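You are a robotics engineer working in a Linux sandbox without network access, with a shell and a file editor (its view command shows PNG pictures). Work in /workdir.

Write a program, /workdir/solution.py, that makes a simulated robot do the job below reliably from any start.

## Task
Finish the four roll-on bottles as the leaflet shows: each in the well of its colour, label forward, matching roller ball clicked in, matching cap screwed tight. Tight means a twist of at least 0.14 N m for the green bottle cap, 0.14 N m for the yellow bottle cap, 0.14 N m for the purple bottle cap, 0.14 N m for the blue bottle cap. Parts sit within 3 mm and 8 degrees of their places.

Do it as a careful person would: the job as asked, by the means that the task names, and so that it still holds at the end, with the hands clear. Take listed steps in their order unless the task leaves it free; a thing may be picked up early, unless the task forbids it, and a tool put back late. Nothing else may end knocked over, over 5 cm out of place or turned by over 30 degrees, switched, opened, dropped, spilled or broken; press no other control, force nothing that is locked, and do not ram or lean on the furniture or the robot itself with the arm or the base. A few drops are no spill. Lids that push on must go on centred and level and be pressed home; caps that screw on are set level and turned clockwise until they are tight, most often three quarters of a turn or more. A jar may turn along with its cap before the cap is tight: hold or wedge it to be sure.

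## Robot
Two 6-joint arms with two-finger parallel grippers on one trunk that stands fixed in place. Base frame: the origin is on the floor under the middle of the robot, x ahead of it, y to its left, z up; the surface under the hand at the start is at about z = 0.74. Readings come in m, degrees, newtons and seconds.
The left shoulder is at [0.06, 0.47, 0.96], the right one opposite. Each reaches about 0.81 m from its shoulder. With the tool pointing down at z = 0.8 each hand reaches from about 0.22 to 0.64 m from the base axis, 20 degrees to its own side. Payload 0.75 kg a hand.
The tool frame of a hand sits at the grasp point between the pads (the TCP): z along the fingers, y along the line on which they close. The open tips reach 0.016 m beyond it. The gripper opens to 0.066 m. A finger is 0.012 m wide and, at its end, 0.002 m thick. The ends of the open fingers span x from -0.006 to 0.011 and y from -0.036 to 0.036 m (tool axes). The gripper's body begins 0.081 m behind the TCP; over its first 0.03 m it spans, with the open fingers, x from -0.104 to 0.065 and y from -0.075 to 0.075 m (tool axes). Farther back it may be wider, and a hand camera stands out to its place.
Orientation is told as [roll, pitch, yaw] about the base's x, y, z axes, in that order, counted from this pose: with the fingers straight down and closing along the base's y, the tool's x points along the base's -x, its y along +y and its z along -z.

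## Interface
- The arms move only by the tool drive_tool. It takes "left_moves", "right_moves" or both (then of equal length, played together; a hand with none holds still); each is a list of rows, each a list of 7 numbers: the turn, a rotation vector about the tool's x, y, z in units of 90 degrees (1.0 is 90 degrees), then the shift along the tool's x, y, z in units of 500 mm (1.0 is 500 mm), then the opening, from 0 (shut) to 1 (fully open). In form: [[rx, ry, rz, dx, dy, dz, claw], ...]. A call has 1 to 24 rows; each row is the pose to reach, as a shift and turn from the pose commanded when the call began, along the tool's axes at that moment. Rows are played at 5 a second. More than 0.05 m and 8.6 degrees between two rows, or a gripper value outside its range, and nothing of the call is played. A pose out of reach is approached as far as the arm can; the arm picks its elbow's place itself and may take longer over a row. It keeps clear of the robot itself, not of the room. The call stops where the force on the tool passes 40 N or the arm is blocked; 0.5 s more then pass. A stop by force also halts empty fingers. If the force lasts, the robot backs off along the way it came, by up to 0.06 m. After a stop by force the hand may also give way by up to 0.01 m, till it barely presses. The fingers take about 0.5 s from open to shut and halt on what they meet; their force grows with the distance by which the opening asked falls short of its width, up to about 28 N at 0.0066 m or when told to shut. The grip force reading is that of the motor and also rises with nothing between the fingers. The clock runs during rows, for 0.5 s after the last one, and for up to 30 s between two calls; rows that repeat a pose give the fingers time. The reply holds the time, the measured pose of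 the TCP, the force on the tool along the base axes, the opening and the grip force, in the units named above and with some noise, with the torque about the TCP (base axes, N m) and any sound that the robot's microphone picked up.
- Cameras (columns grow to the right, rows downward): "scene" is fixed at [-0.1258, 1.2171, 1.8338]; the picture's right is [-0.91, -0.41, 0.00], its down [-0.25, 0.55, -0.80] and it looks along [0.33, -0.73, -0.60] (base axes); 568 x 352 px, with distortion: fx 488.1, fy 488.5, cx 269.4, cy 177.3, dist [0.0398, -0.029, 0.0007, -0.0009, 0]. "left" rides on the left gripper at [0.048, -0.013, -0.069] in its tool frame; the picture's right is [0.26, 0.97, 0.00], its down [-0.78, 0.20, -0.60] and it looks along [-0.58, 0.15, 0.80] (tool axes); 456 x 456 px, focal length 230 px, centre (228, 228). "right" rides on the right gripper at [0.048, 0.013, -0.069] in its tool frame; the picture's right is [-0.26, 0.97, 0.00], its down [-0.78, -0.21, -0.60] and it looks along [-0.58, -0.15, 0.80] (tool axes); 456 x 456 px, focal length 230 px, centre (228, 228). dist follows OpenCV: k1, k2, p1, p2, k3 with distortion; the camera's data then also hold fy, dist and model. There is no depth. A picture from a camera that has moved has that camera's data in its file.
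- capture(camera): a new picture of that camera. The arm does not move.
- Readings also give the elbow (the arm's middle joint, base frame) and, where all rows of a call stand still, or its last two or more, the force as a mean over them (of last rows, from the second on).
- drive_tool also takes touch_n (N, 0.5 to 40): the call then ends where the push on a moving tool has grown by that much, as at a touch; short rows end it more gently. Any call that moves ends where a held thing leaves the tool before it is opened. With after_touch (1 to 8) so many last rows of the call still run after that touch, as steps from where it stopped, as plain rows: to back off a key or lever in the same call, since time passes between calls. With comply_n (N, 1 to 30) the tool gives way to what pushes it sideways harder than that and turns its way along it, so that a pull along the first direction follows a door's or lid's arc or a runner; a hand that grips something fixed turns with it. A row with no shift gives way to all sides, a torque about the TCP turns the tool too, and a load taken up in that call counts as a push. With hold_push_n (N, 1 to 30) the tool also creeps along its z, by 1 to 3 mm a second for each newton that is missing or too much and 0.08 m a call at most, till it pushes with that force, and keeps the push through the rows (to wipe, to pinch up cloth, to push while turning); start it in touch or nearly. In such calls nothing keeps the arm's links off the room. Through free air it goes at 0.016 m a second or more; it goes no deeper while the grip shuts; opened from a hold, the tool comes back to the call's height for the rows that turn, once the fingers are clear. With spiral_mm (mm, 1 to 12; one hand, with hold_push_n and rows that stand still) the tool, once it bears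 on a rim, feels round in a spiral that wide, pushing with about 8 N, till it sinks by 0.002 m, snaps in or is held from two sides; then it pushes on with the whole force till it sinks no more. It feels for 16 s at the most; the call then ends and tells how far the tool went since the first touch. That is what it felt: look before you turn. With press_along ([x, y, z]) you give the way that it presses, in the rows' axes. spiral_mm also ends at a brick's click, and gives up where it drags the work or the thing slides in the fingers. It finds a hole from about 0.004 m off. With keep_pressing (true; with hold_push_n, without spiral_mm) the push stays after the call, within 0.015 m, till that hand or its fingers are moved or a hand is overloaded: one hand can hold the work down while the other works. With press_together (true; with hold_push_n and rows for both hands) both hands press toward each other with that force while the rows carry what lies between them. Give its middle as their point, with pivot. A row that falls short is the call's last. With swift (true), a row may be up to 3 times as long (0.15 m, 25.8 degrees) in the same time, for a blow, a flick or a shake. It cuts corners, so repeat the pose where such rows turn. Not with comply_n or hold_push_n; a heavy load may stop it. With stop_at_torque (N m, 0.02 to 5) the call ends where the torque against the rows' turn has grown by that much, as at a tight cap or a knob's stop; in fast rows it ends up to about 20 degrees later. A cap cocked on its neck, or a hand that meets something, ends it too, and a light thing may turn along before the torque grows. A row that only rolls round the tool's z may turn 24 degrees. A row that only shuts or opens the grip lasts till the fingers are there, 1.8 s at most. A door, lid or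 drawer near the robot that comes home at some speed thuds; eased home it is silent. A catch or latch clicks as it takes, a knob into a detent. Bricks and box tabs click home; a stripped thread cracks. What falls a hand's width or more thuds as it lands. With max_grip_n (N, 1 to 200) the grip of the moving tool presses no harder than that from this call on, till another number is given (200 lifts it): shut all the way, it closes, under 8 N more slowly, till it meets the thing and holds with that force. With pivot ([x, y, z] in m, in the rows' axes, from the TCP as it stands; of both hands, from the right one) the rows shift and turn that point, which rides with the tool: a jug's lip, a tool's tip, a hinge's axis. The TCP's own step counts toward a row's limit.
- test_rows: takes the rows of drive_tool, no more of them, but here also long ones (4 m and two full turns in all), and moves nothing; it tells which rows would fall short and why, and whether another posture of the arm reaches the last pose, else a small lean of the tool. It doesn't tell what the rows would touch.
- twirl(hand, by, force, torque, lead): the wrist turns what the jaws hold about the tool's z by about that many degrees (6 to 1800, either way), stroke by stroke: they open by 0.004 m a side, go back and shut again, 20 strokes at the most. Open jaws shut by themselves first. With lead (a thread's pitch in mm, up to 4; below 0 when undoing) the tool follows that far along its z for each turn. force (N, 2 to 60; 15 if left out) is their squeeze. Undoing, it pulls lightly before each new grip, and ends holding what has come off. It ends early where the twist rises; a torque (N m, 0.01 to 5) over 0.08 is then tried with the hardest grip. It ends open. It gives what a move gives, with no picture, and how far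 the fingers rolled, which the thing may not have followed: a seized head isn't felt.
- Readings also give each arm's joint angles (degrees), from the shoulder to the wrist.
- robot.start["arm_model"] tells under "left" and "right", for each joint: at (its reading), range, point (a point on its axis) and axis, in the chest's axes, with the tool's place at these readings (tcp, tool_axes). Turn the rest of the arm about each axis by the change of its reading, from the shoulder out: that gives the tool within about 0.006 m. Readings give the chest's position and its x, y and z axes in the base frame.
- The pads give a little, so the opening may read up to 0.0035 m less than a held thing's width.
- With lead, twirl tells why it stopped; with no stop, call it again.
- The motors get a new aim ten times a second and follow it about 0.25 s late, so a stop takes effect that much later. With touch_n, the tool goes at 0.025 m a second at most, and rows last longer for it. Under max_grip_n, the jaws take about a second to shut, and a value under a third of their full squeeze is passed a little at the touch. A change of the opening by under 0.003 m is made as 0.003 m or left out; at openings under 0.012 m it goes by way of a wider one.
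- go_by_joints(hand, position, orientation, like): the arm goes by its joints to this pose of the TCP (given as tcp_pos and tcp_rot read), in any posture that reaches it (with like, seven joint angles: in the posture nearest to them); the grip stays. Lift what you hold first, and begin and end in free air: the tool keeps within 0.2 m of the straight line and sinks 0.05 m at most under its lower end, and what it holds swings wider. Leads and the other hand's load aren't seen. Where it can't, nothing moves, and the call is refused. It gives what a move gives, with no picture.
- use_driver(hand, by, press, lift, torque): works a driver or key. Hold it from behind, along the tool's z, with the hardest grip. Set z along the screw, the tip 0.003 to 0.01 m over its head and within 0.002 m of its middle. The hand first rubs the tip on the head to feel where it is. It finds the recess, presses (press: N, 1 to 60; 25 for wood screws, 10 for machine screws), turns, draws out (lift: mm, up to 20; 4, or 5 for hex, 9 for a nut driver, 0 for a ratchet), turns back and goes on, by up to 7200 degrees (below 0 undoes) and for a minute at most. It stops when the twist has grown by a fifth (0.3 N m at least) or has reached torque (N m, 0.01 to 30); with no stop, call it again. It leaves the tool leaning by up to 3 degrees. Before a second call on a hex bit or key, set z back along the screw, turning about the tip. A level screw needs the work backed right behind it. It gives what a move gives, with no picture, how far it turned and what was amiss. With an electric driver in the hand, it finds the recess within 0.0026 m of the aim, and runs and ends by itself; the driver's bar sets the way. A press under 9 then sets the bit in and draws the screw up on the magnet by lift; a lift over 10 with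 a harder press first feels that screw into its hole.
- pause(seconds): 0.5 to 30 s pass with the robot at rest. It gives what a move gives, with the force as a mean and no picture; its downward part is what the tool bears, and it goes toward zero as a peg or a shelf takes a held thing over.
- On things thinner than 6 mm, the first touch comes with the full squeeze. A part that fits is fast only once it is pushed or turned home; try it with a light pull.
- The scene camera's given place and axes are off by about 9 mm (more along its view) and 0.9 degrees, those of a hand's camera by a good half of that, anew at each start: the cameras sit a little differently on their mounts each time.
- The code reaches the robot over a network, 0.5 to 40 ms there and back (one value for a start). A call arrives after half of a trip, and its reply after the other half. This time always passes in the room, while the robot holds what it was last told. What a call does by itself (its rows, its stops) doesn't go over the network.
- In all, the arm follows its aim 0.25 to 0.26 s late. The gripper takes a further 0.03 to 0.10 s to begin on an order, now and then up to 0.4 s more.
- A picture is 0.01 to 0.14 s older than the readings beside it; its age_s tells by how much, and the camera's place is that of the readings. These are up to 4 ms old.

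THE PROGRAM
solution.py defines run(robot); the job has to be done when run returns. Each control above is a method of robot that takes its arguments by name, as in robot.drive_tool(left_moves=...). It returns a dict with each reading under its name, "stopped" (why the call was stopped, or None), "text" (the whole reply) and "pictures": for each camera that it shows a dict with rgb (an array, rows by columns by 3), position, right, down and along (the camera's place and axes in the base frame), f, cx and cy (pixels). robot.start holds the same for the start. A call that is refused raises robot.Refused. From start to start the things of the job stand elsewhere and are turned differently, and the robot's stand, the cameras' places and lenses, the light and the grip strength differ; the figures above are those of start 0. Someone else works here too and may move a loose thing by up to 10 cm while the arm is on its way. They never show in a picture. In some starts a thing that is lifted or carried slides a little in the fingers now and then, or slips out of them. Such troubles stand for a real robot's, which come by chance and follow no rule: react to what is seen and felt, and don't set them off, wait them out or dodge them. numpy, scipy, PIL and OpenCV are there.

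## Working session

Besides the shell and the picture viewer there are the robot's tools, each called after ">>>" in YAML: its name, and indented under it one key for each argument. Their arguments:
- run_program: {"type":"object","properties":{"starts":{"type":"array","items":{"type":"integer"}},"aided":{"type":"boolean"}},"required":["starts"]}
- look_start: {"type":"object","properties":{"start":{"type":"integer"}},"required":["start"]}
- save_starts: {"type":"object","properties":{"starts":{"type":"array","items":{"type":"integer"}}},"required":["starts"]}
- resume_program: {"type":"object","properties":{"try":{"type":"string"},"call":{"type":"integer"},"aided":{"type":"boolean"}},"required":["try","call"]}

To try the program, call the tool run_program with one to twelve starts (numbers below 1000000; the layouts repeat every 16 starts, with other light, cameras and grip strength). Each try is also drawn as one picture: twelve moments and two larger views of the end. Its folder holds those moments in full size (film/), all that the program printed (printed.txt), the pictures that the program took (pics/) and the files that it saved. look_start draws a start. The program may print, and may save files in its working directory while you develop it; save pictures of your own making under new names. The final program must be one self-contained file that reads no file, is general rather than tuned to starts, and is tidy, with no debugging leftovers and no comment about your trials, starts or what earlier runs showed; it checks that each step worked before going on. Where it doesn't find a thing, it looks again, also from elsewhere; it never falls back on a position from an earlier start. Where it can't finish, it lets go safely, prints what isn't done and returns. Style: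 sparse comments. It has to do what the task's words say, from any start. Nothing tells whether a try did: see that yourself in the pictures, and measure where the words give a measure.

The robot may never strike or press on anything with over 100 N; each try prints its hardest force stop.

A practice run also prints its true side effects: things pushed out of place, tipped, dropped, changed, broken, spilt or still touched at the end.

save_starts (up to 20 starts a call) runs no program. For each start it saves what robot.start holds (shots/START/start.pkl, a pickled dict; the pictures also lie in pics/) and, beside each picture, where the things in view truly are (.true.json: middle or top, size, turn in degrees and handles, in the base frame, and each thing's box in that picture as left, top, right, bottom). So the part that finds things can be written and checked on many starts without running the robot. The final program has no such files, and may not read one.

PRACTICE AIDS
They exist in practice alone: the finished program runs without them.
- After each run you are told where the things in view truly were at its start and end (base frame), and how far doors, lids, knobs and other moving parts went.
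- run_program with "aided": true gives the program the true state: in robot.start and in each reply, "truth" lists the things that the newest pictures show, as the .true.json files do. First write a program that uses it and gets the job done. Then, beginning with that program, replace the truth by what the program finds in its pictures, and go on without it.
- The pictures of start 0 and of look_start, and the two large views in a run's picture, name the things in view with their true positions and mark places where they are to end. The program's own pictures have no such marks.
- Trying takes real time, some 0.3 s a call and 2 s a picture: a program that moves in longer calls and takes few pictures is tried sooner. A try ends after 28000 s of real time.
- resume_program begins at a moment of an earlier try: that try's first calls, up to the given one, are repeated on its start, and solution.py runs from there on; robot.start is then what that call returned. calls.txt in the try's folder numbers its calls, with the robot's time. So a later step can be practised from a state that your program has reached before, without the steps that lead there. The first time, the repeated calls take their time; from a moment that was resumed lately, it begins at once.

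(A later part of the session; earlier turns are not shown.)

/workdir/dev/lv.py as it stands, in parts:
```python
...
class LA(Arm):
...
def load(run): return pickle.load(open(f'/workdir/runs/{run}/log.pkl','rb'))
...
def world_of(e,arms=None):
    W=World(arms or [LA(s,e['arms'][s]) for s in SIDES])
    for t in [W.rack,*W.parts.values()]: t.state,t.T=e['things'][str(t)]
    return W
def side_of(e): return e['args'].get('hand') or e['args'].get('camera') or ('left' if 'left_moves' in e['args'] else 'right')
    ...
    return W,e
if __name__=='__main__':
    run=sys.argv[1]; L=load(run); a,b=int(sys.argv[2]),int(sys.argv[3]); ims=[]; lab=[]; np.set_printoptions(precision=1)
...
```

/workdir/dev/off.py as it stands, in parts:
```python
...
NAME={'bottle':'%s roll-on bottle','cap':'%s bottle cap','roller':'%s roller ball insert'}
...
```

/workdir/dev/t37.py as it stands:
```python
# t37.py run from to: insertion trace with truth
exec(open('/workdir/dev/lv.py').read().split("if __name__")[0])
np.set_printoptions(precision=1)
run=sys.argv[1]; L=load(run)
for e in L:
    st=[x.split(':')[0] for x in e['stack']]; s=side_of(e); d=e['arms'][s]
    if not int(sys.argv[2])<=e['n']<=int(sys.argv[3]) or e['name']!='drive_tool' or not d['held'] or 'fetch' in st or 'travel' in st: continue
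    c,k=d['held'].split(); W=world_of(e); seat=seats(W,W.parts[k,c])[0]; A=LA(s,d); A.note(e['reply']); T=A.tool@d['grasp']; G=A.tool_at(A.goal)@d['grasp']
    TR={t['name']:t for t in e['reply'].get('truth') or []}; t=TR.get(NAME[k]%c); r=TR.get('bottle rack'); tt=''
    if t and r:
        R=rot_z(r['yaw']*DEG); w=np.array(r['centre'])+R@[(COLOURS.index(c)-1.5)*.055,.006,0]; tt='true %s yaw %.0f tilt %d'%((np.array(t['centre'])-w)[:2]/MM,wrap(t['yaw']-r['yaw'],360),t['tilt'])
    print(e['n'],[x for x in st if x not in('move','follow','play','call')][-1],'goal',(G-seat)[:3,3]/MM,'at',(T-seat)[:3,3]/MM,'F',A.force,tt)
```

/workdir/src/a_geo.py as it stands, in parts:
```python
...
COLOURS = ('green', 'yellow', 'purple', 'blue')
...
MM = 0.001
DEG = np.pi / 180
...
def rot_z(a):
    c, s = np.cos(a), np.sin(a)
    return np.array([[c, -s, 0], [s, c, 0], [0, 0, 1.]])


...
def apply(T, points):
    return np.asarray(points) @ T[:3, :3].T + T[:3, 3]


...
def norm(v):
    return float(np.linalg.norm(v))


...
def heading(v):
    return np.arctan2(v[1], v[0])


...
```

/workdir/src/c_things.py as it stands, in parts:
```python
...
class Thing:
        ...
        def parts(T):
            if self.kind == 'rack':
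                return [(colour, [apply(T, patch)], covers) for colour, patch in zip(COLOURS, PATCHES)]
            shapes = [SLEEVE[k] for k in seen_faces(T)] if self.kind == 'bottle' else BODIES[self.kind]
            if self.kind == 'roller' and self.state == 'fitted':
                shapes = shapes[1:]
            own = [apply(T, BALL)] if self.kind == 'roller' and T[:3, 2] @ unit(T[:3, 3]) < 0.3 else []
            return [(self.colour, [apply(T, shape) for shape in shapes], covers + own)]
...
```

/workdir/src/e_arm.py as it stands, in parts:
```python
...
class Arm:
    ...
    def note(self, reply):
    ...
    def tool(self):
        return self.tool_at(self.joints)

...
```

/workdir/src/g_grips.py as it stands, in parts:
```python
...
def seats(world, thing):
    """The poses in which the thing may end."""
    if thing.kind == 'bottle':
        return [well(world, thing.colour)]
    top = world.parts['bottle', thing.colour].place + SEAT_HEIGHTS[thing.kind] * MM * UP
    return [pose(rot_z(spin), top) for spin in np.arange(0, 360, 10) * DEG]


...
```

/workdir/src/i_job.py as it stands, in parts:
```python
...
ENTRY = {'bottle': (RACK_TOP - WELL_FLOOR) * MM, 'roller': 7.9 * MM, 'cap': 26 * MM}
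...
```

View /workdir/v/a.png

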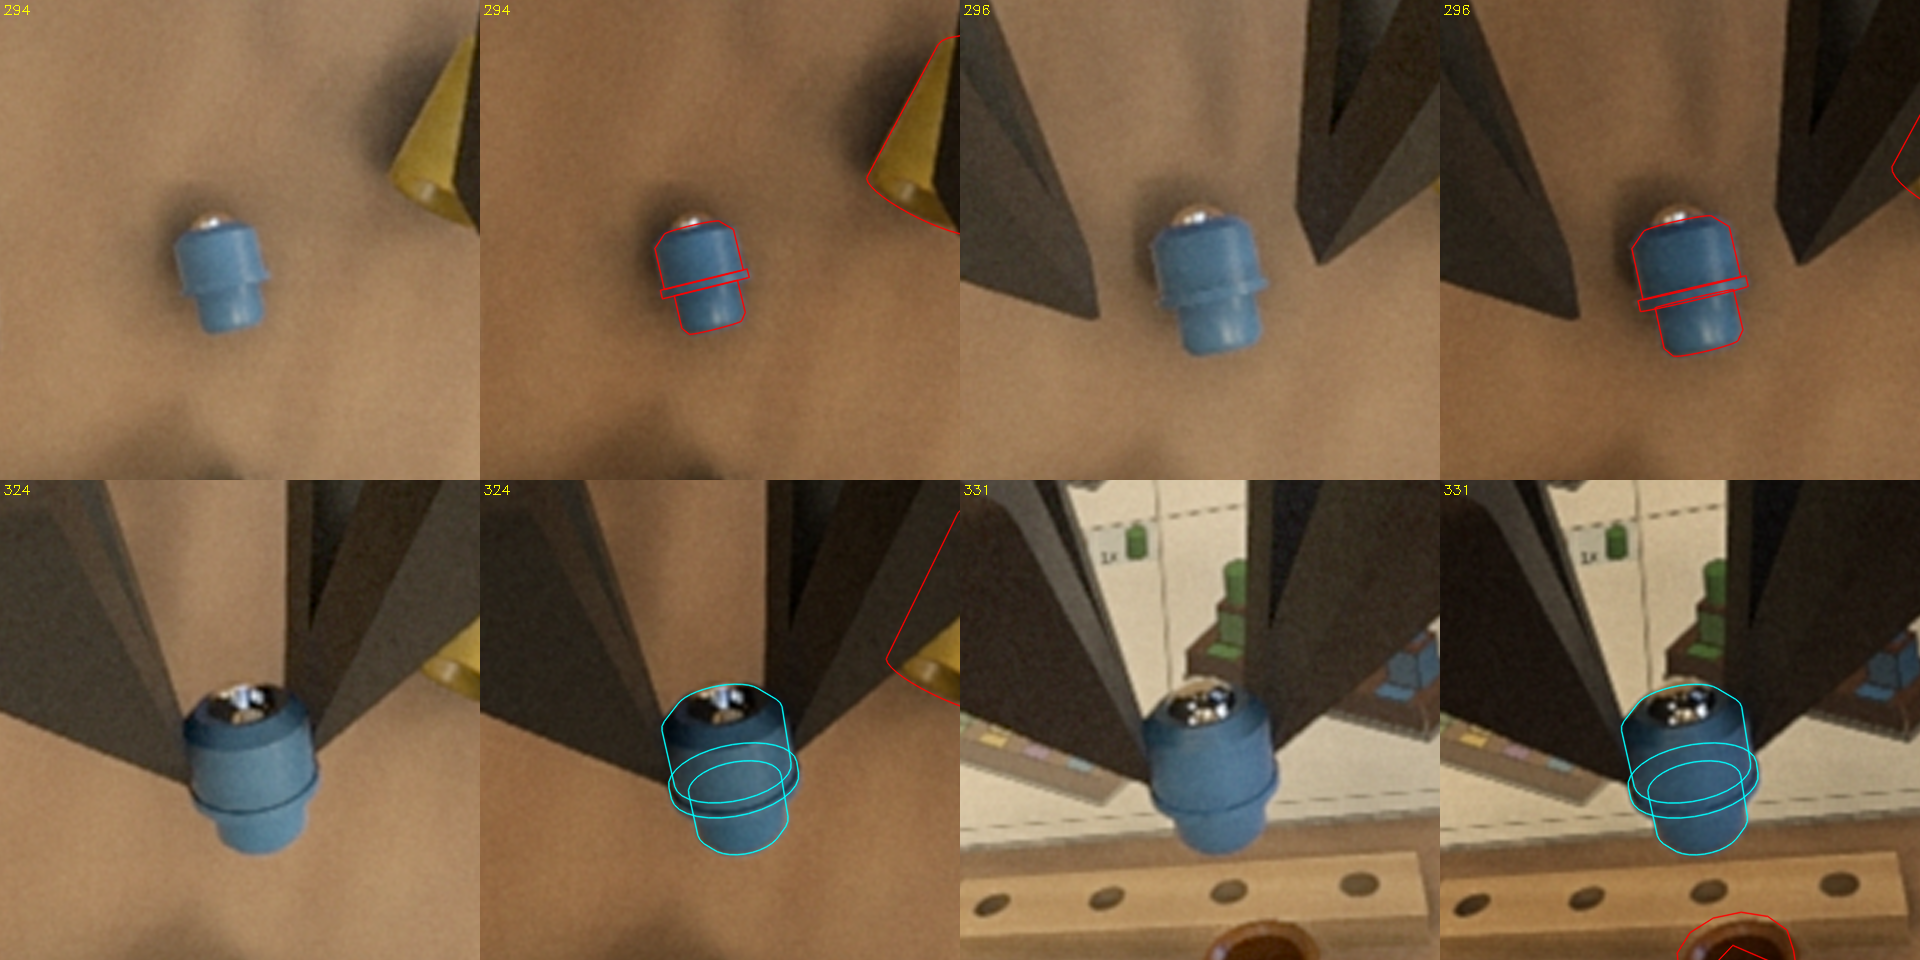

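```bash
cd /workdir; python3 dev/t37.py 019_start46 332 339 | cut -c1-140; cat > dev/t42.py <<'E'
# truth minus belief of the held thing at the last line-up step, in tool axes, and tool lean
exec(open('/workdir/dev/lv.py').read().split("if __name__")[0])
np.set_printoptions(precision=1,suppress=True)
R={}
for run in sys.argv[1:]:
    L=load(run); acc=[]; out=''
    for e in L:
        st=[x.split(':')[0] for x in e['stack']]; s=side_of(e); d=e['arms'][s]
        if e['name']=='drive_tool' and d['held'] and ('sink' in st or 'line_up' in st):
            c,k=d['held'].split(); W=world_of(e); seat=seats(W,W.parts[k,c])[0]; A=LA(s,d); A.note(e['reply']); T=A.tool@d['grasp']
            TR={t['name']:t for t in e['reply'].get('truth') or []}; t=TR.get(NAME[k]%c); r=TR.get('bottle rack')
            if t and r and (T-seat)[2,3]>ENTRY[k]+.001:
                w=np.array(r['centre'])+rot_z(r['yaw']*DEG)@[(COLOURS.index(c)-1.5)*.055,.006,0]
                if k!='bottle' and NAME['bottle']%c in TR: w=np.array(TR[NAME['bottle']%c]['centre'])
                M=apply(T,[0,0,.037*(k=='bottle')]); x=((np.array(t['centre'])-w)-(M-seat[:3,3]))/MM; h=heading(-A.tool[:3,0]+A.tool[:3,2]*0 if abs(A.tool[2,2])>.5 else A.tool[:3,2])
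                acc.append((rot_z(-h)@x)[:2]); tag=(k,s[0],e['n'],np.degrees(np.arccos(-A.tool[2,2])))
        elif acc:
            m=np.mean(acc,0); R.setdefault(tag[0],[]).append(m); acc=[]
            if norm(m)>1.9: out+=' %s %s #%d lean %.0f %s'%(*tag,m)
    print(run,out)
for k,v in R.items(): print(k,len(v),np.mean(v,0),np.std(v,0))
E
python3 dev/t42.py $(cd runs; ls -d 016* 019*); python3 dev/lv.py 019_start46 299 304 p
```

```text
332 sink goal [-0.1  0.1 23.7] at [-0.4 -0.4 20.7] F [ 0.2 -0.7  1.2] true [-1.1  0.6] yaw -113 tilt 6
333 sink goal [-0.1  0.1 17.7] at [-0.8 -1.  16.8] F [-0.1  0.8  2.2] true [-1.1 -0.4] yaw -113 tilt 6
334 sink goal [-0.1  0.1 13.7] at [ 0.1  1.7 17. ] F [-1.1 -2.1  0.8] true [-0.1  2.6] yaw -113 tilt 7
335 sink goal [-0.1  0.1 11.7] at [ 0.4 -1.2 11.5] F [0.1 0.2 0.7] true [-0.1 -0.4] yaw -113 tilt 7
336 sink goal [-0.1  0.1  6.7] at [0.6 0.9 9.4] F [-2.3 -3.7  1.9] true [-0.1  1.6] yaw -113 tilt 7
337 sink goal [-0.1  0.1  3.2] at [-0.  -0.6  2. ] F [-0.4 -2.3  1.3] true [-1.1  0.6] yaw -113 tilt 7
338 sink goal [-0.1  0.1 -0.3] at [0.4 0.4 1.7] F [-4.2 -7.8  2.2] true [-0.1  1.6] yaw -113 tilt 7
339 sink goal [-0.1  0.1 -3.8] at [0.5 1.2 0.7] F [0.  0.8 7.6] true [-0.1  1.6] yaw -113 tilt 7
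016_start32 
016_start33  cap r #466 lean 70 [-2.5 -0.1] cap r #565 lean 65 [0.3 2.1]
016_start34  bottle l #166 lean 14 [2.2 0.2] cap r #713 lean 55 [ 1.5 -1.7]
016_start35  roller r #410 lean 60 [-3.2 -0.1]
016_start36  cap l #552 lean 55 [-1.2 -2.8]
016_start37  cap l #521 lean 55 [ 1.8 -0.7]
016_start38  roller r #282 lean 70 [-1.3 -1.6] cap r #606 lean 65 [-1.8 -0.8]
016_start39  roller r #342 lean 60 [ 1.9 -0.8] roller r #375 lean 65 [-1.9 -1. ] cap r #849 lean 55 [2.5 0.7]
019_start40  bottle r #185 lean 24 [ 0.6 -1.9] roller l #213 lean 60 [ 1.7 -1.1] roller l #271 lean 60 [-2.8 -0.9] cap l #346 lean 55 [-2.7 -0.1]
019_start41 
019_start42  bottle l #64 lean 29 [2.  0.2]
019_start43  bottle l #110 lean 15 [0.4 2. ] roller l #314 lean 65 [ 1.3 -1.5] cap r #454 lean 50 [2.2 1.8]
019_start44  bottle l #130 lean 36 [2.9 1.7] bottle l #147 lean 40 [2.1 2.4] bottle l #162 lean 40 [4.1 1.1] bottle l #237 lean 23 [2.1 1.1]
019_start45 
019_start46  roller r #308 lean 60 [3.5 0.6] cap r #629 lean 55 [ 0.1 -2.1]
019_start47  roller r #316 lean 65 [-1.6  1.1]
bottle 75 [0.6 0.2] [0.9 0.9]
roller 64 [-0.3 -0. ] [1.2 0.8]
cap 58 [-0.3 -0.1] [1. 1.]
```

View /workdir/v/a.png

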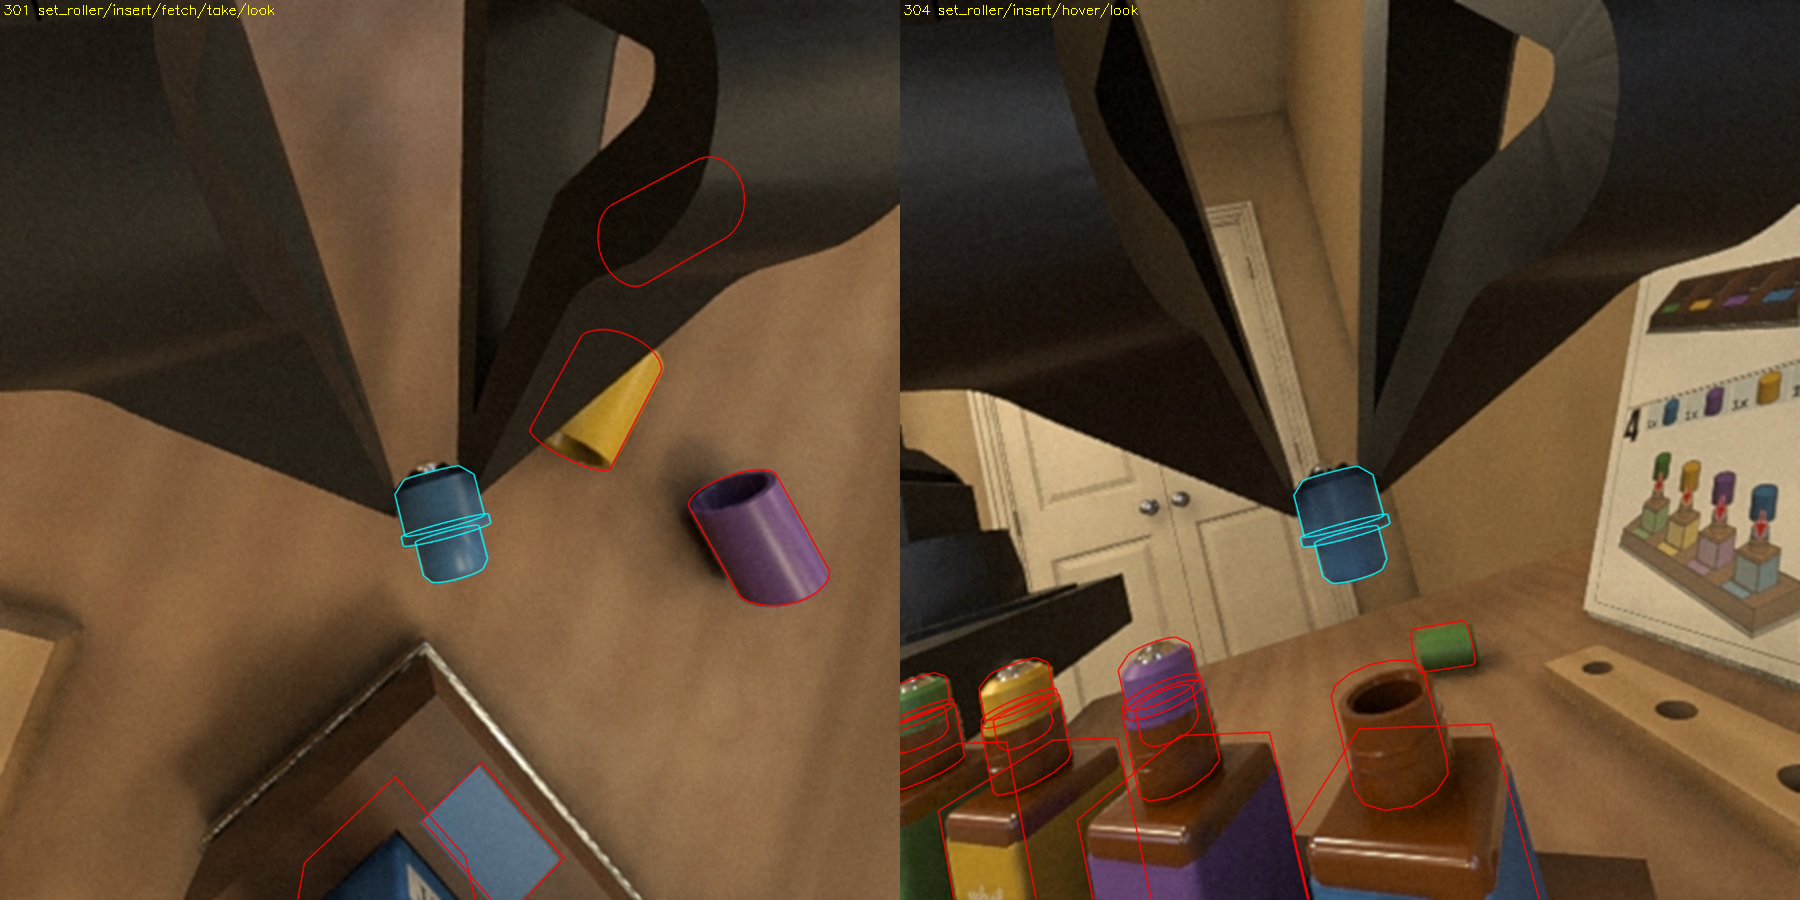

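```bash
cd /workdir; wc -l src/*.py; cat src/a_geo.py src/b_vis.py
```

```text
  151 src/a_geo.py
  235 src/b_vis.py
  206 src/c_things.py
  224 src/d_world.py
  160 src/e_arm.py
  207 src/f_plan.py
  189 src/g_grips.py
  229 src/h_hands.py
  244 src/i_job.py
    5 src/y_main.py
 1850 total
"""Finishes four roll-on bottles: bottles into the rack, rollers clicked in, caps screwed tight."""
import contextlib
import itertools

import cv2
import numpy as np
from scipy.spatial.transform import Rotation

COLOURS = ('green', 'yellow', 'purple', 'blue')
TABLE = 0.74
MM = 0.001
DEG = np.pi / 180
UP = np.array([0., 0., 1.])


class Trouble(Exception):
    """A step did not work."""


class Changed(Trouble):
    """A thing is not where it was."""


class Stopped(Trouble):
    """The robot ended a move early."""


# ---------------------------------------------------------------- geometry

def rot_x(a):
    c, s = np.cos(a), np.sin(a)
    return np.array([[1., 0, 0], [0, c, -s], [0, s, c]])


def rot_y(a):
    c, s = np.cos(a), np.sin(a)
    return np.array([[c, 0, s], [0, 1., 0], [-s, 0, c]])


def rot_z(a):
    c, s = np.cos(a), np.sin(a)
    return np.array([[c, -s, 0], [s, c, 0], [0, 0, 1.]])


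def turn(vector):
    return cv2.Rodrigues(np.asarray(vector, float))[0]


def pose(R=None, p=(0, 0, 0)):
    T = np.eye(4)
    T[:3, 3] = p
    if R is not None:
        T[:3, :3] = R
    return T


def inv(T):
    return pose(T[:3, :3].T, -T[:3, :3].T @ T[:3, 3])


def apply(T, points):
    return np.asarray(points) @ T[:3, :3].T + T[:3, 3]


def shifted(T, by):
    return pose(T[:3, :3], T[:3, 3] + by)


def slid(T, toward):
    """T, shifted and turned on the level to match toward."""
    M = toward[:3, :3] @ T[:3, :3].T
    return pose(rot_z(np.arctan2(M[1, 0] - M[0, 1], M[0, 0] + M[1, 1])) @ T[:3, :3], [*toward[:2, 3], T[2, 3]])


def twist(x):
    return pose(turn(x[3:6]), x[:3])


def untwist(T):
    return np.concatenate([T[:3, 3], Rotation.from_matrix(T[:3, :3]).as_rotvec()])


def norm(v):
    return float(np.linalg.norm(v))


def unit(v):
    return np.asarray(v) / (norm(v) + 1e-12)


def wrap(angle, period=2 * np.pi):
    return (angle + period / 2) % period - period / 2


def heading(v):
    return np.arctan2(v[1], v[0])


def ramp(x, a, b):
    return np.clip((x - a) / (b - a), 0, 1)


def tilt(T):
    return float(np.arccos(np.clip(T[2, 2], -1, 1)))


def box(x, y, z):
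    """Corners of a box whose extents are given in mm."""
    return np.array(list(itertools.product(x, y, z)), float) * MM


def lathe(*profile, n=32):
    """Points of a round body whose (radius, height) pairs are given in mm."""
    a = np.arange(n) * 2 * np.pi / n
    return np.vstack([np.column_stack([r * np.cos(a), r * np.sin(a), np.full(n, z)]) for r, z in profile]) * MM


# ---------------------------------------------------------------- kinematics

DOWN = np.diag([-1., 1., -1.])
SIDES = {'left': 1, 'right': -1}
UPPER_ARM, ELBOW_BEND = np.hypot(0.3, 0.05955), np.arctan2(0.05955, 0.3)
FOREARM, HAND = 0.3, 0.1997


def facing(yaw, lean=0., roll=0.):
    """Tool axes with the fingers leaning toward the heading yaw and the camera behind them."""
    return rot_z(yaw) @ rot_x(roll) @ rot_y(-lean) @ DOWN


def forward(shoulder, q):
    """The tool's pose and the elbow's place at the joint angles q."""
    waist = rot_z(q[0])
    elbow = shoulder + waist @ rot_y(q[1] + ELBOW_BEND)[:, 2] * UPPER_ARM
    forearm = waist @ rot_y(q[1] + q[2])
    R = forearm @ rot_z(q[3]) @ rot_y(q[4]) @ rot_z(q[5])
    return pose(R, elbow + forearm[:, 2] * FOREARM + R[:, 2] * HAND), elbow


def backward(shoulder, T):
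    """The joint angles for a tool pose; out of reach, the arm is stretched toward it."""
    w = T[:3, 3] - T[:3, 2] * HAND - shoulder
    waist = heading(w)
    bend = np.arccos(np.clip((w @ w - UPPER_ARM ** 2 - FOREARM ** 2) / (2 * UPPER_ARM * FOREARM), -1, 1))
    upper = np.arctan2(np.hypot(w[0], w[1]), w[2]) - np.arctan2(FOREARM * np.sin(bend),
                                                                UPPER_ARM + FOREARM * np.cos(bend))
    M = (rot_z(waist) @ rot_y(upper + bend)).T @ T[:3, :3]
    return np.array([waist, upper - ELBOW_BEND, bend + ELBOW_BEND, np.arctan2(M[1, 2], M[0, 2]),
                     np.arccos(np.clip(M[2, 2], -1, 1)), np.arctan2(M[2, 1], -M[2, 0])])


# ---------------------------------------------------------------- pictures

WOOD = np.array([0.32, -0.46])
MOUNTS = {'left': pose(turn(np.radians([-31.15, -23.98, 72.42])), [0.0478, -0.0127, -0.069]),
          'right': pose(turn(np.radians([-25.7, -33.37, 100.8])), [0.0478, 0.0127, -0.069])}
BLADE = np.array([[8.09, 0.3, 15.56], [7.9, 1.93, 15.97], [-1.49, 0, 14.31], [18.69, 24.43, -36.39],
                  [-27.33, 7.26, -57.08], [18, 5.5, -37.8], [-1.3, 1, 13.8]]) * MM
KNUCKLE = np.array([[18, 5, -34], [25, 5, -41], [25, 26, -41], [19, 26, -35], [20, 6, -62], [20, 27, -62],
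                    [-27, 7, -53], [-27, 7, -62], [-27, 26, -62], [25, 6, -52], [25, 27, -52]]) * MM


def jaws(shape, width):
    return [(shape + [0, width / 2, 0]) * [1, sign, 1] for sign in (-1, 1)]


def sample(image, uv):
    uv = uv.astype(np.float32)
    return cv2.remap(image, uv[..., 0], uv[..., 1], cv2.INTER_LINEAR, borderMode=cv2.BORDER_REPLICATE)


class View:
    """A hand camera's picture; u and v are its log colour ratios, balanced on the wooden table."""

    def __init__(self, picture, arm=None, joints=None, width=0.066):
        self.rgb = np.asarray(picture['rgb'], np.float32)
        self.f, self.centre = picture['f'], np.array([picture['cx'], picture['cy']]) - 0.5
        self.arm, self.joints, self.width = arm, joints, width
        smooth = cv2.GaussianBlur(self.rgb, (0, 0), 0.7)
        log = np.log(smooth + 4)
        u, v, self.value = log[..., 0] - log[..., 1], log[..., 2] - log[..., 1], smooth.max(2)
        wood = (abs(u - WOOD[0] - 0.03) < 0.15) & (abs(v - WOOD[1]) < 0.25) & (self.value > 60)
        self.wood = np.array([np.median(u[wood]), np.median(v[wood])]) if wood.mean() > 0.05 else WOOD
        cast = np.clip(self.wood - WOOD, -0.1, 0.1) * 0.7
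        self.u, self.v = (u - cast[0]).astype(np.float32), (v - cast[1]).astype(np.float32)
        self.scores = {}

    @property
    def tool(self):
        return self.arm.tool_at(self.joints)

    @property
    def camera(self):
        return self.tool @ self.arm.mount

    def fingers(self):
        back = inv(self.arm.mount)
        return [apply(back, jaw) for shape in (BLADE, KNUCKLE) for jaw in jaws(shape, self.width)]

    def score(self, name):
        if name not in self.scores:
            u, v, value = self.u, self.v, self.value
            if name == 'green':
                m = np.minimum(ramp(u + 0.06 * v, 0.1, -0.1), ramp(v - 0.3 * u, -0.15, -0.35)) * ramp(value, 14, 30)
            elif name == 'blue':
                m = np.minimum(ramp(u + 0.3 * v, 0.02, -0.14), ramp(v, -0.34, -0.16)) * ramp(value, 20, 38)
            elif name == 'purple':
                m = np.minimum(ramp(u, 0.04, 0.18), ramp(v + 1.2 * u, 0.2, 0.52))
                m = np.minimum(m, ramp(u - 0.6 * v, 0.72, 0.54)) * ramp(value, 20, 38)
            elif name == 'yellow':
                m = np.minimum(ramp(u + 0.1 * v, 0.48, 0.34), ramp(u, -0.02, 0.1))
                m = np.minimum(m, ramp(v + 0.9 * (u - 0.28), -0.62, -0.92)) * ramp(value, 30, 55)
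            elif name == 'amber':
                m = np.minimum(ramp(v, -0.7, -1.0), ramp(u, 0.42, 0.54)) * ramp(value, 14, 30)
            else:
                m = -0.8 * np.log(value + 10)
            self.scores[name] = m.astype(np.float32)
        return self.scores[name]

    def project(self, points):
        return points[..., :2] / np.maximum(points[..., 2:], 1e-3) * self.f + self.centre

    def within(self, uv, margin=3):
        return ((uv > margin) & (uv < np.array(self.value.shape[::-1]) - 1 - margin)).all(-1)

    def on_plane(self, uv, height, camera):
        ray = camera[:3, :3] @ np.append((uv - self.centre) / self.f, 1)
        return camera[:3, 3] + ray * (height - camera[2, 3]) / min(ray[2], -1e-3)

    def mask(self, shapes, grow=0):
        m = np.zeros(self.value.shape, np.uint8)
        for shape in shapes:
            if shape[:, 2].min() > 0.002:
                cv2.fillConvexPoly(m, np.round(Hull(self, shape).uv).astype(np.int32), 1)
        return cv2.dilate(m, np.ones((2 * grow + 1,) * 2, np.uint8)) > 0


class Hull:
    """The outline of a convex shape in a picture."""

    def __init__(self, view, shape):
        uv = view.project(shape)
        order = cv2.convexHull(uv.astype(np.float32), returnPoints=False)[:, 0]
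        self.points, self.uv = shape[order], uv[order]
        edge = np.roll(self.uv, -1, 0) - self.uv
        self.lengths = np.linalg.norm(edge, axis=1) + 1e-9
        self.normals = np.column_stack([edge[:, 1], -edge[:, 0]]) / self.lengths[:, None]

    def holds(self, uv, margin=0.):
        return (uv @ self.normals.T - (self.uv * self.normals).sum(1) < margin).all(1)

    def samples(self, step):
        ends = np.concatenate([[0], np.cumsum(self.lengths)])
        along = np.arange(step / 2, min(ends[-1], 4000), step)
        k = np.searchsorted(ends, along) - 1
        a = along - ends[k]
        sharp = (self.normals * np.roll(self.normals, 1, 0)).sum(1) < 0.8
        keep = ~(sharp[k] & (a < 1.2) | np.roll(sharp, -1)[k] & (self.lengths[k] - a < 1.2))
        a = (a / self.lengths[k])[:, None]
        start, end = self.points[k], np.roll(self.points, -1, 0)[k]
        a = a * start[:, 2:] / (a * start[:, 2:] + (1 - a) * end[:, 2:])
        return (start * (1 - a) + end * a)[keep], self.normals[k][keep]


def outline(view, shapes, covers, step=2.):
    """Points (camera frame) and picture normals on the visible border of a union of convex shapes."""
    hulls = [Hull(view, shape) for shape in shapes if shape[:, 2].min() > 0.01]
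    covers = [Hull(view, shape) for shape in covers if shape[:, 2].min() > 0.002]
    rows = [np.zeros((0, 5))]
    for hull in hulls:
        points, normals = hull.samples(step)
        uv = view.project(points)
        keep = view.within(uv)
        for other in hulls:
            if other is not hull:
                keep &= ~other.holds(uv + 0.6 * normals, 0.3)
        for cover in covers:
            keep &= ~cover.holds(uv, 2.5)
        rows.append(np.hstack([points, normals])[keep])
    rows = np.vstack(rows)
    return rows[:, :3], rows[:, 3:]


def find_edges(view, name, uv, normals, reach):
    """How far along each normal the colour ends, and how clear that edge is."""
    half = int(2 * reach)
    t = np.arange(-half - 6, half + 7) * 0.5
    total = np.cumsum(sample(view.score(name), uv[:, None] + t[:, None] * normals[:, None]), 1)
    i = np.arange(6, 2 * half + 7)
    fall = (total[:, i - 1] - total[:, i - 5] - total[:, i + 4] + total[:, i]) / 4
    best = np.argmax(fall * (1 - 0.35 * (t[i] / reach) ** 2), 1)
    offset, fine = t[i][best], np.arange(-12, 13) * 0.25
    for _ in range(2):
        profile = sample(view.rgb, uv[:, None] + (offset[:, None] + fine)[..., None] * normals[:, None])
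        contrast = profile[:, 2:6].mean(1) - profile[:, -6:-2].mean(1)
        level = np.einsum('ntc,nc->nt', profile, contrast)
        slope = np.maximum(level[:, :-2] - level[:, 2:], 0)[:, 3:-3] ** 2
        offset = offset + (slope * fine[4:-4]).sum(1) / (slope.sum(1) + 1e-9)
    strength = np.linalg.norm(contrast, axis=1) / (profile.mean((1, 2)) + 40)
    return offset, ramp(fall[np.arange(len(uv)), best], 0.2, 0.45) * ramp(strength, 0.04, 0.15)


class Fit:
    """Moves a rigid model until its outline lies on the picture's colour edges.

    model(T) lists (colour, shapes, covers) in the camera frame for the model's pose T there. The guess
    is trusted to spread (three shifts, three turns) along axes, given in the camera frame.
    """

    def __init__(self, view, model, guess, spread, axes=None, start=None, reaches=(6, 4, 3, 2)):
        self.T = guess if start is None else start
        self.good = self.seen = self.shown = 0.
        self.axes = np.eye(3) if axes is None else axes
        prior = np.diag(np.append(spread, 0.15) ** -2.)
        for reach in reaches:
            found = self.measure(view, model, reach)
            if found is None:
                return
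            J, offset, clear = found
            back = np.append(self.difference(guess), 0)
            x, scale = np.zeros(7), max(0.5, 0.3 * reach)
            for _ in range(6):
                weight = clear / (1 + ((offset - J @ x) / scale) ** 2) ** (2 if reach <= 3 else 1) / (1.4 * scale) ** 2
                data = J.T @ (J * weight[:, None])
                x = np.linalg.solve(data + prior, J.T @ (weight * offset) + prior @ back)
            self.T = pose(turn(self.axes @ x[3:6]) @ self.T[:3, :3], self.T[:3, 3] + self.axes @ x[:3])
        error = offset - J @ x
        hits = clear * np.exp(-0.5 * (error / 0.8) ** 4)
        self.good, self.seen, self.shown = hits.mean(), 2 * hits.sum(), 2 * len(hits)
        pull = J.T @ (weight * error)
        share = data[:6, 6] / (data[6, 6] + prior[6, 6])
        self.information = data[:6, :6] - np.outer(share, data[6, :6])
        self.pull = pull[:6] - share * (pull[6] - prior[6, 6] * x[6])

    def difference(self, T):
        """The shift and turn from the fitted pose to T, along the fit's axes."""
        spin = Rotation.from_matrix(T[:3, :3] @ self.T[:3, :3].T).as_rotvec()
        return np.concatenate([(T[:3, 3] - self.T[:3, 3]) @ self.axes, spin @ self.axes])

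    def measure(self, view, model, reach):
        rows = []
        for name, shapes, covers in model(self.T):
            points, normals = outline(view, shapes, covers)
            if len(points):
                g = np.column_stack([normals, -(normals * points[:, :2]).sum(1) / points[:, 2]]) * view.f / points[:, 2:]
                rows.append(np.column_stack([g @ self.axes, np.cross(points - self.T[:3, 3], g) @ self.axes,
                                             np.ones(len(g)),
                                             *find_edges(view, name, view.project(points), normals, reach)]))
        if sum(map(len, rows)) < 8:
            return None
        rows = np.vstack(rows)
        return rows[:, :7], rows[:, 7], rows[:, 8]


def best_shift(view, model, T, shifts, blur=1.5):
    """Of the shifts (camera frame), the one that puts the model's outline best on its colour's edge."""
    total = np.zeros(len(shifts))
    for name, shapes, covers in model(T):
        points, normals = outline(view, shapes, covers, 5.)
        if len(points):
            uv, score = view.project(points + shifts[:, None]), cv2.GaussianBlur(view.score(name), (0, 0), blur)
            total += np.clip(sample(score, uv - 2.5 * normals) - sample(score, uv + 2.5 * normals), -0.1, 0.6).sum(1)
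    return shifted(T, shifts[np.argmax(total)])


def lattice(reach, step):
    ticks = [np.arange(-r, r + 1e-9, step) for r in np.broadcast_to(reach, 3)]
    return np.stack(np.meshgrid(*ticks), -1).reshape(-1, 3)


def find_mount(views, side):
    """The camera's true place on the hand, from where it sees the open fingers."""
    first = views[0]
    mean = View(dict(rgb=np.mean([view.rgb for view in views], 0), f=first.f,
                     cx=first.centre[0] + 0.5, cy=first.centre[1] + 0.5))
    pairs = list(zip(jaws(BLADE, first.width), jaws(KNUCKLE, first.width)))

    def model(T):
        return [('dark', [apply(T, blade)], [apply(T, knuckle)]) for blade, knuckle in pairs]

    guess = inv(MOUNTS[side])
    start = best_shift(mean, model, guess, lattice(18 * MM, 1.5 * MM))
    fit = Fit(mean, model, guess, [5 * MM] * 3 + [0.3 * DEG] * 3, start=start, reaches=(6, 4, 3, 2, 2))
    return inv(fit.T), fit.good
```

```bash
cd /workdir; cat src/i_job.py src/y_main.py
```

```text
# ---------------------------------------------------------------- the job

ENTRY = {'bottle': (RACK_TOP - WELL_FLOOR) * MM, 'roller': 7.9 * MM, 'cap': 26 * MM}
ENTERED = {'bottle': 8 * MM, 'roller': 4.3 * MM, 'cap': 5 * MM}
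SEATED = np.array([1.5 * MM, 1.5 * MM, 4 * MM, 2 * DEG, 2 * DEG, 3 * DEG])
ASKEW = np.array([4 * MM, 4 * MM, 4 * MM, 10 * DEG, 10 * DEG, 10 * DEG])
THREAD_PITCH, THREAD_LENGTH = 2.7 * MM, 5.4 * MM
CAP_GRIP, TIGHT = 28, 0.2


class Job(Hands):
    def find_all(self):
        views = self.survey()
        missing = [thing for thing in [self.world.rack, *self.world.parts.values()] if thing.state == 'lost']
        for thing in missing:
            self.attempt(self.find, thing, tries=1)
        if self.world.rack.state == 'lost':
            raise Trouble('there is no rack to fill')
        if missing:
            self.world.room = Room(self.world, views)

    def make_room(self):
        """Moves parts into the open that the bottles would box in."""
        for thing in self.world.known():
            if thing.kind in ('roller', 'cap') and boxed_in(self.world, thing):
                planner = Planner(self.world, thing)
                _, choice = planner.by_way_of_spot(np.zeros(len(planner.later)), 0, np.inf)
                if choice:
                    arm, grip, spot = choice
                    self.take(arm, thing, grip)
                    self.put_down(arm, spot)

    def from_front(self, spot, distance, steep):
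        best = unit(steep * UP - self.world.rack.T[:3, 1])
        return self.look_at(spot, lambda eye: 12 * (1 - eye @ best), distance)

    def measure_rack(self):
        """Finds the rack anew, and with it all that it bears."""
        rack, before = self.world.rack, self.world.rack.T
        try:
            view = self.from_front(rack.place + RACK_TOP * MM * UP, 0.18, 2)
            if self.refit(view, rack, 0.02) is None:
                self.find(rack, [view])
        finally:
            rack.state = 'loose'
            for thing in self.world.known():
                if thing.state == 'fitted':
                    thing.T = rack.T @ inv(before) @ thing.T

    def hover(self, arm):
        """Holds the thing over its seat and checks the grip and the rack there; returns the seat."""
        world, thing, measured = self.world, arm.held, False
        for _ in range(5):
            grasp = arm.grasp
            cost, seat = seating(world, thing, arm, grasp, above_seat(world, thing))
            if cost > 9:
                break
            self.travel(arm, shifted(seat @ inv(grasp), (ENTRY[thing.kind] + 0.024) * UP))
            view = arm.look()
            self.feel_in_hand(arm, view)
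            if not measured and world.rack_shift(view, seat[:3, 3]) > 2.5 * MM:
                self.measure_rack()
                measured = True
            elif norm(untwist(inv(grasp) @ arm.grasp)[3:]) < 4 * DEG:
                return seat
        raise Trouble(f'the {thing} cannot be held over its seat')

    def sink(self, arm, seat):
        """Lines the held thing up over its opening and lowers it until it bears on something."""
        tool, entry = seat @ inv(arm.grasp), ENTRY[arm.held.kind]
        for gap in (16, 10, 6, 4):
            arm.move(shifted(tool, (entry + gap * MM) * UP), 0.04, learn=0.5)
            if gap <= 6 and norm((arm.tool @ arm.grasp - seat)[:2, 3]) < 0.7 * MM:
                break
        bearing = max(4.5, arm.force[2] + 2)
        for height in np.arange(entry - MM, -9 * MM, -3.5 * MM):
            arm.move(shifted(tool, height * UP), 0.03)
            if arm.force[2] > bearing:
                break

    def insert(self, thing):
        """Fetches the thing and lowers it onto its seat; returns the arm, which still holds it, and the seat."""
        arm = self.fetch(thing)
        arm.sounds = ''
        for _ in range(3):
            seat = self.hover(arm)
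            self.sink(arm, seat)
            if (arm.tool @ arm.grasp - seat)[2, 3] > ENTERED[thing.kind]:
                arm.seek_hole()
            above = (arm.tool @ arm.grasp - seat)[2, 3]
            if -4 * MM < above < ENTERED[thing.kind] + 1.5 * MM or 'snap' in arm.sounds:
                return arm, seat
            arm.relax()
            arm.move(shifted(arm.tool, (ENTRY[thing.kind] + 0.015 - above) * UP), 0.05)
            self.measure_rack()
        raise Trouble(f'the {thing} does not go onto its seat')

    def leave(self, arm):
        thing = arm.held
        arm.relax()
        try:
            self.let_go(arm)
        finally:
            thing.state, thing.T = 'fitted', seats(self.world, thing)[0]

    def inspect(self, thing):
        """Looks at a fitted thing; returns its pose if it sits wrong, and raises Changed if it lies elsewhere."""
        world = self.world
        for steep in (0.6, 1.2, 0.4):
            view = self.from_front(thing.middle + 0.01 * UP * (thing.kind == 'bottle'), 0.125, steep)
            if world.rack_shift(view, thing.place) > 1.5 * MM:
                self.measure_rack()
            for spread, search, good in ((SEATED, 0, 0.6), (ASKEW, 0.024, 0.75)):
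                fit = world.fit(view, thing, spread=spread, search=search, across=(0.25, 0.25, 1))
                if fit and fit.good > good and fit.seen > 40:
                    seen = Thing(thing.kind, thing.colour, fit.pose)
                    if thing.kind == 'bottle':
                        world.read_clues(view, seen, fit)
                    off = inv(thing.T) @ seen.T
                    wrong = norm(off[:3, 3]) > 4 * MM or tilt(off) > 7 * DEG or thing.kind == 'bottle' and off[0, 0] < 0.9
                    return seen.T if wrong else None
        seat = thing.T
        if self.attempt(self.find, thing, tries=1):
            raise Changed(f'the {thing} has fallen')
        thing.state, thing.T = 'fitted', seat

    def set_on(self, thing):
        """Puts a thing that needs no pressing in its place."""
        self.leave(self.insert(thing)[0])
        wrong = self.inspect(thing)
        if wrong is not None:
            thing.state, thing.T, thing.clues = 'loose', wrong, [] if thing.kind == 'bottle' else thing.clues
            raise Trouble(f'the {thing} does not sit right')

    def click_in(self, arm, seat):
        for _ in range(3):
            tool = arm.tool
            for push in (10, 14, 19, 24):
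                if 'snap' not in arm.sounds:
                    arm.press(tool, push, seat[:3, 3])
            if 'snap' in arm.sounds:
                return
            arm.move(tool, 0.03)
            arm.open_to(arm.width + 6 * MM, 1)
            arm.move(shifted(tool, 2 * MM * UP), 0.03)
            arm.open_to(0, 1)
        raise Trouble(f'the {arm.held} does not click in')

    def twist_cap(self, arm, cap, lean, yaws):
        """One stroke with the cap in the fingers; returns whether the cap withstood it."""
        path, lowest = [], seats(self.world, cap)[0][2, 3] - THREAD_LENGTH
        for before, yaw in zip(yaws, yaws[1:]):
            cap.T = shifted(cap.T, -min(THREAD_PITCH * (before - yaw) / (2 * np.pi), cap.place[2] - lowest) * UP)
            path.append(arm.joints_for(shifted(turning_pose(cap, yaw, lean), -MM * UP)))
        try:
            arm.follow(path, stop_at_torque=TIGHT)
        except Stopped as stop:
            arm.relax()
            if 'torque' not in str(stop):
                raise
            return True
        return False

    def screw(self, cap):
        """Turns the cap stroke by stroke until it withstands the twist, and again in a new grip."""
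        arm, lean, first, last = stroke(self.world, cap)
        width, yaws, withstood = WIDTHS['cap'], np.arange(first, last, -6.8 * DEG), False
        arm.opening = width + WIDER_TO_TAKE
        self.travel(arm, shifted(turning_pose(cap, first, lean), 0.03 * UP))
        fit = self.world.fit(arm.look(), cap, spread=SEATED)
        if fit and fit.shown > 60 and fit.good < 0.3:
            raise Changed(f'the {cap} is not where it was')
        arm.move(shifted(turning_pose(cap, first, lean), 0.015 * UP), learn=0.7)
        for _ in range(int(1000 * DEG / (first - last)) + 3):
            arm.move(turning_pose(cap, first, lean), 0.04, learn=0.5)
            arm.open_to(0, 1, max_grip_n=CAP_GRIP)
            if abs(arm.width - width) > 4 * MM:
                raise Changed(f'the fingers missed the {cap}')
            before, withstood = withstood, self.twist_cap(arm, cap, lean, yaws[:5] if withstood else yaws)
            arm.open_to(width + WIDER_TO_TAKE, 1)
            if before and withstood:
                arm.move(shifted(arm.tool, 0.04 * UP))
                return
            reached = first + wrap(heading(arm.tool[:3, 1]) - heading(facing(first)[:, 1]) + 150 * DEG) - 150 * DEG
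            arm.follow([arm.joints_for(turning_pose(cap, yaw, lean)) for yaw in np.arange(reached, first, 7.5 * DEG)], rest=0)
        raise Trouble(f'the {cap} does not get tight')

    def set_bottle(self, bottle):
        if bottle.state != 'fitted' or self.inspect(bottle) is not None:
            self.set_on(bottle)

    def set_roller(self, roller):
        if roller.state != 'fitted':
            arm, seat = self.insert(roller)
            self.click_in(arm, seat)
            self.leave(arm)
        if self.inspect(roller) is not None:
            raise Trouble(f'the {roller} does not sit right')

    def set_cap(self, cap):
        if cap.state == 'fitted':
            self.inspect(cap)
        else:
            self.set_on(cap)
        self.screw(cap)
        cap.T = shifted(seats(self.world, cap)[0], -THREAD_LENGTH * UP)
        if self.inspect(cap) is not None:
            raise Trouble(f'the {cap} is not screwed home')

    def recover(self):
        """Frees the hand after a step has failed."""
        arm = self.busy
        if arm:
            arm.relax()
            if not arm.held:
                arm.open_to(max(arm.width, WIDTHS['cap']) + WIDER_TO_LEAVE)
            arm.move(arm.tool_at(raised(arm, arm.tool, min(arm.tool[2, 3] + 0.05, 0.9), 0)), 0.05)
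            if arm.held:
                self.put_aside(arm)

    def attempt(self, step, *things, tries=5):
        """Does a step, with the hand freed after each failure; returns whether it worked."""
        for k in range(2 * tries):
            try:
                if k % 2 == 0:
                    step(*things)
                    return True
                self.recover()
            except (Trouble, self.robot.Refused) as trouble:
                print(trouble)
        return False

    def work(self):
        """Does the job in the leaflet's order; returns the parts that are not in place."""
        undone = list(self.world.parts.values())
        if self.attempt(self.find_all, tries=2):
            self.attempt(self.make_room, tries=3)
            for kind, step in (('bottle', self.set_bottle), ('roller', self.set_roller), ('cap', self.set_cap)):
                for colour in COLOURS:
                    thing = next(thing for thing in undone if thing.colour == colour)
                    if thing.kind == kind and self.attempt(step, thing):
                        undone.remove(thing)
        self.attempt(self.finish, tries=3)
        return undone


def run(robot):
    undone = Job(robot).work()
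    print('Not done: ' + ', '.join(map(str, undone)) if undone else 'All four bottles are finished.')
```

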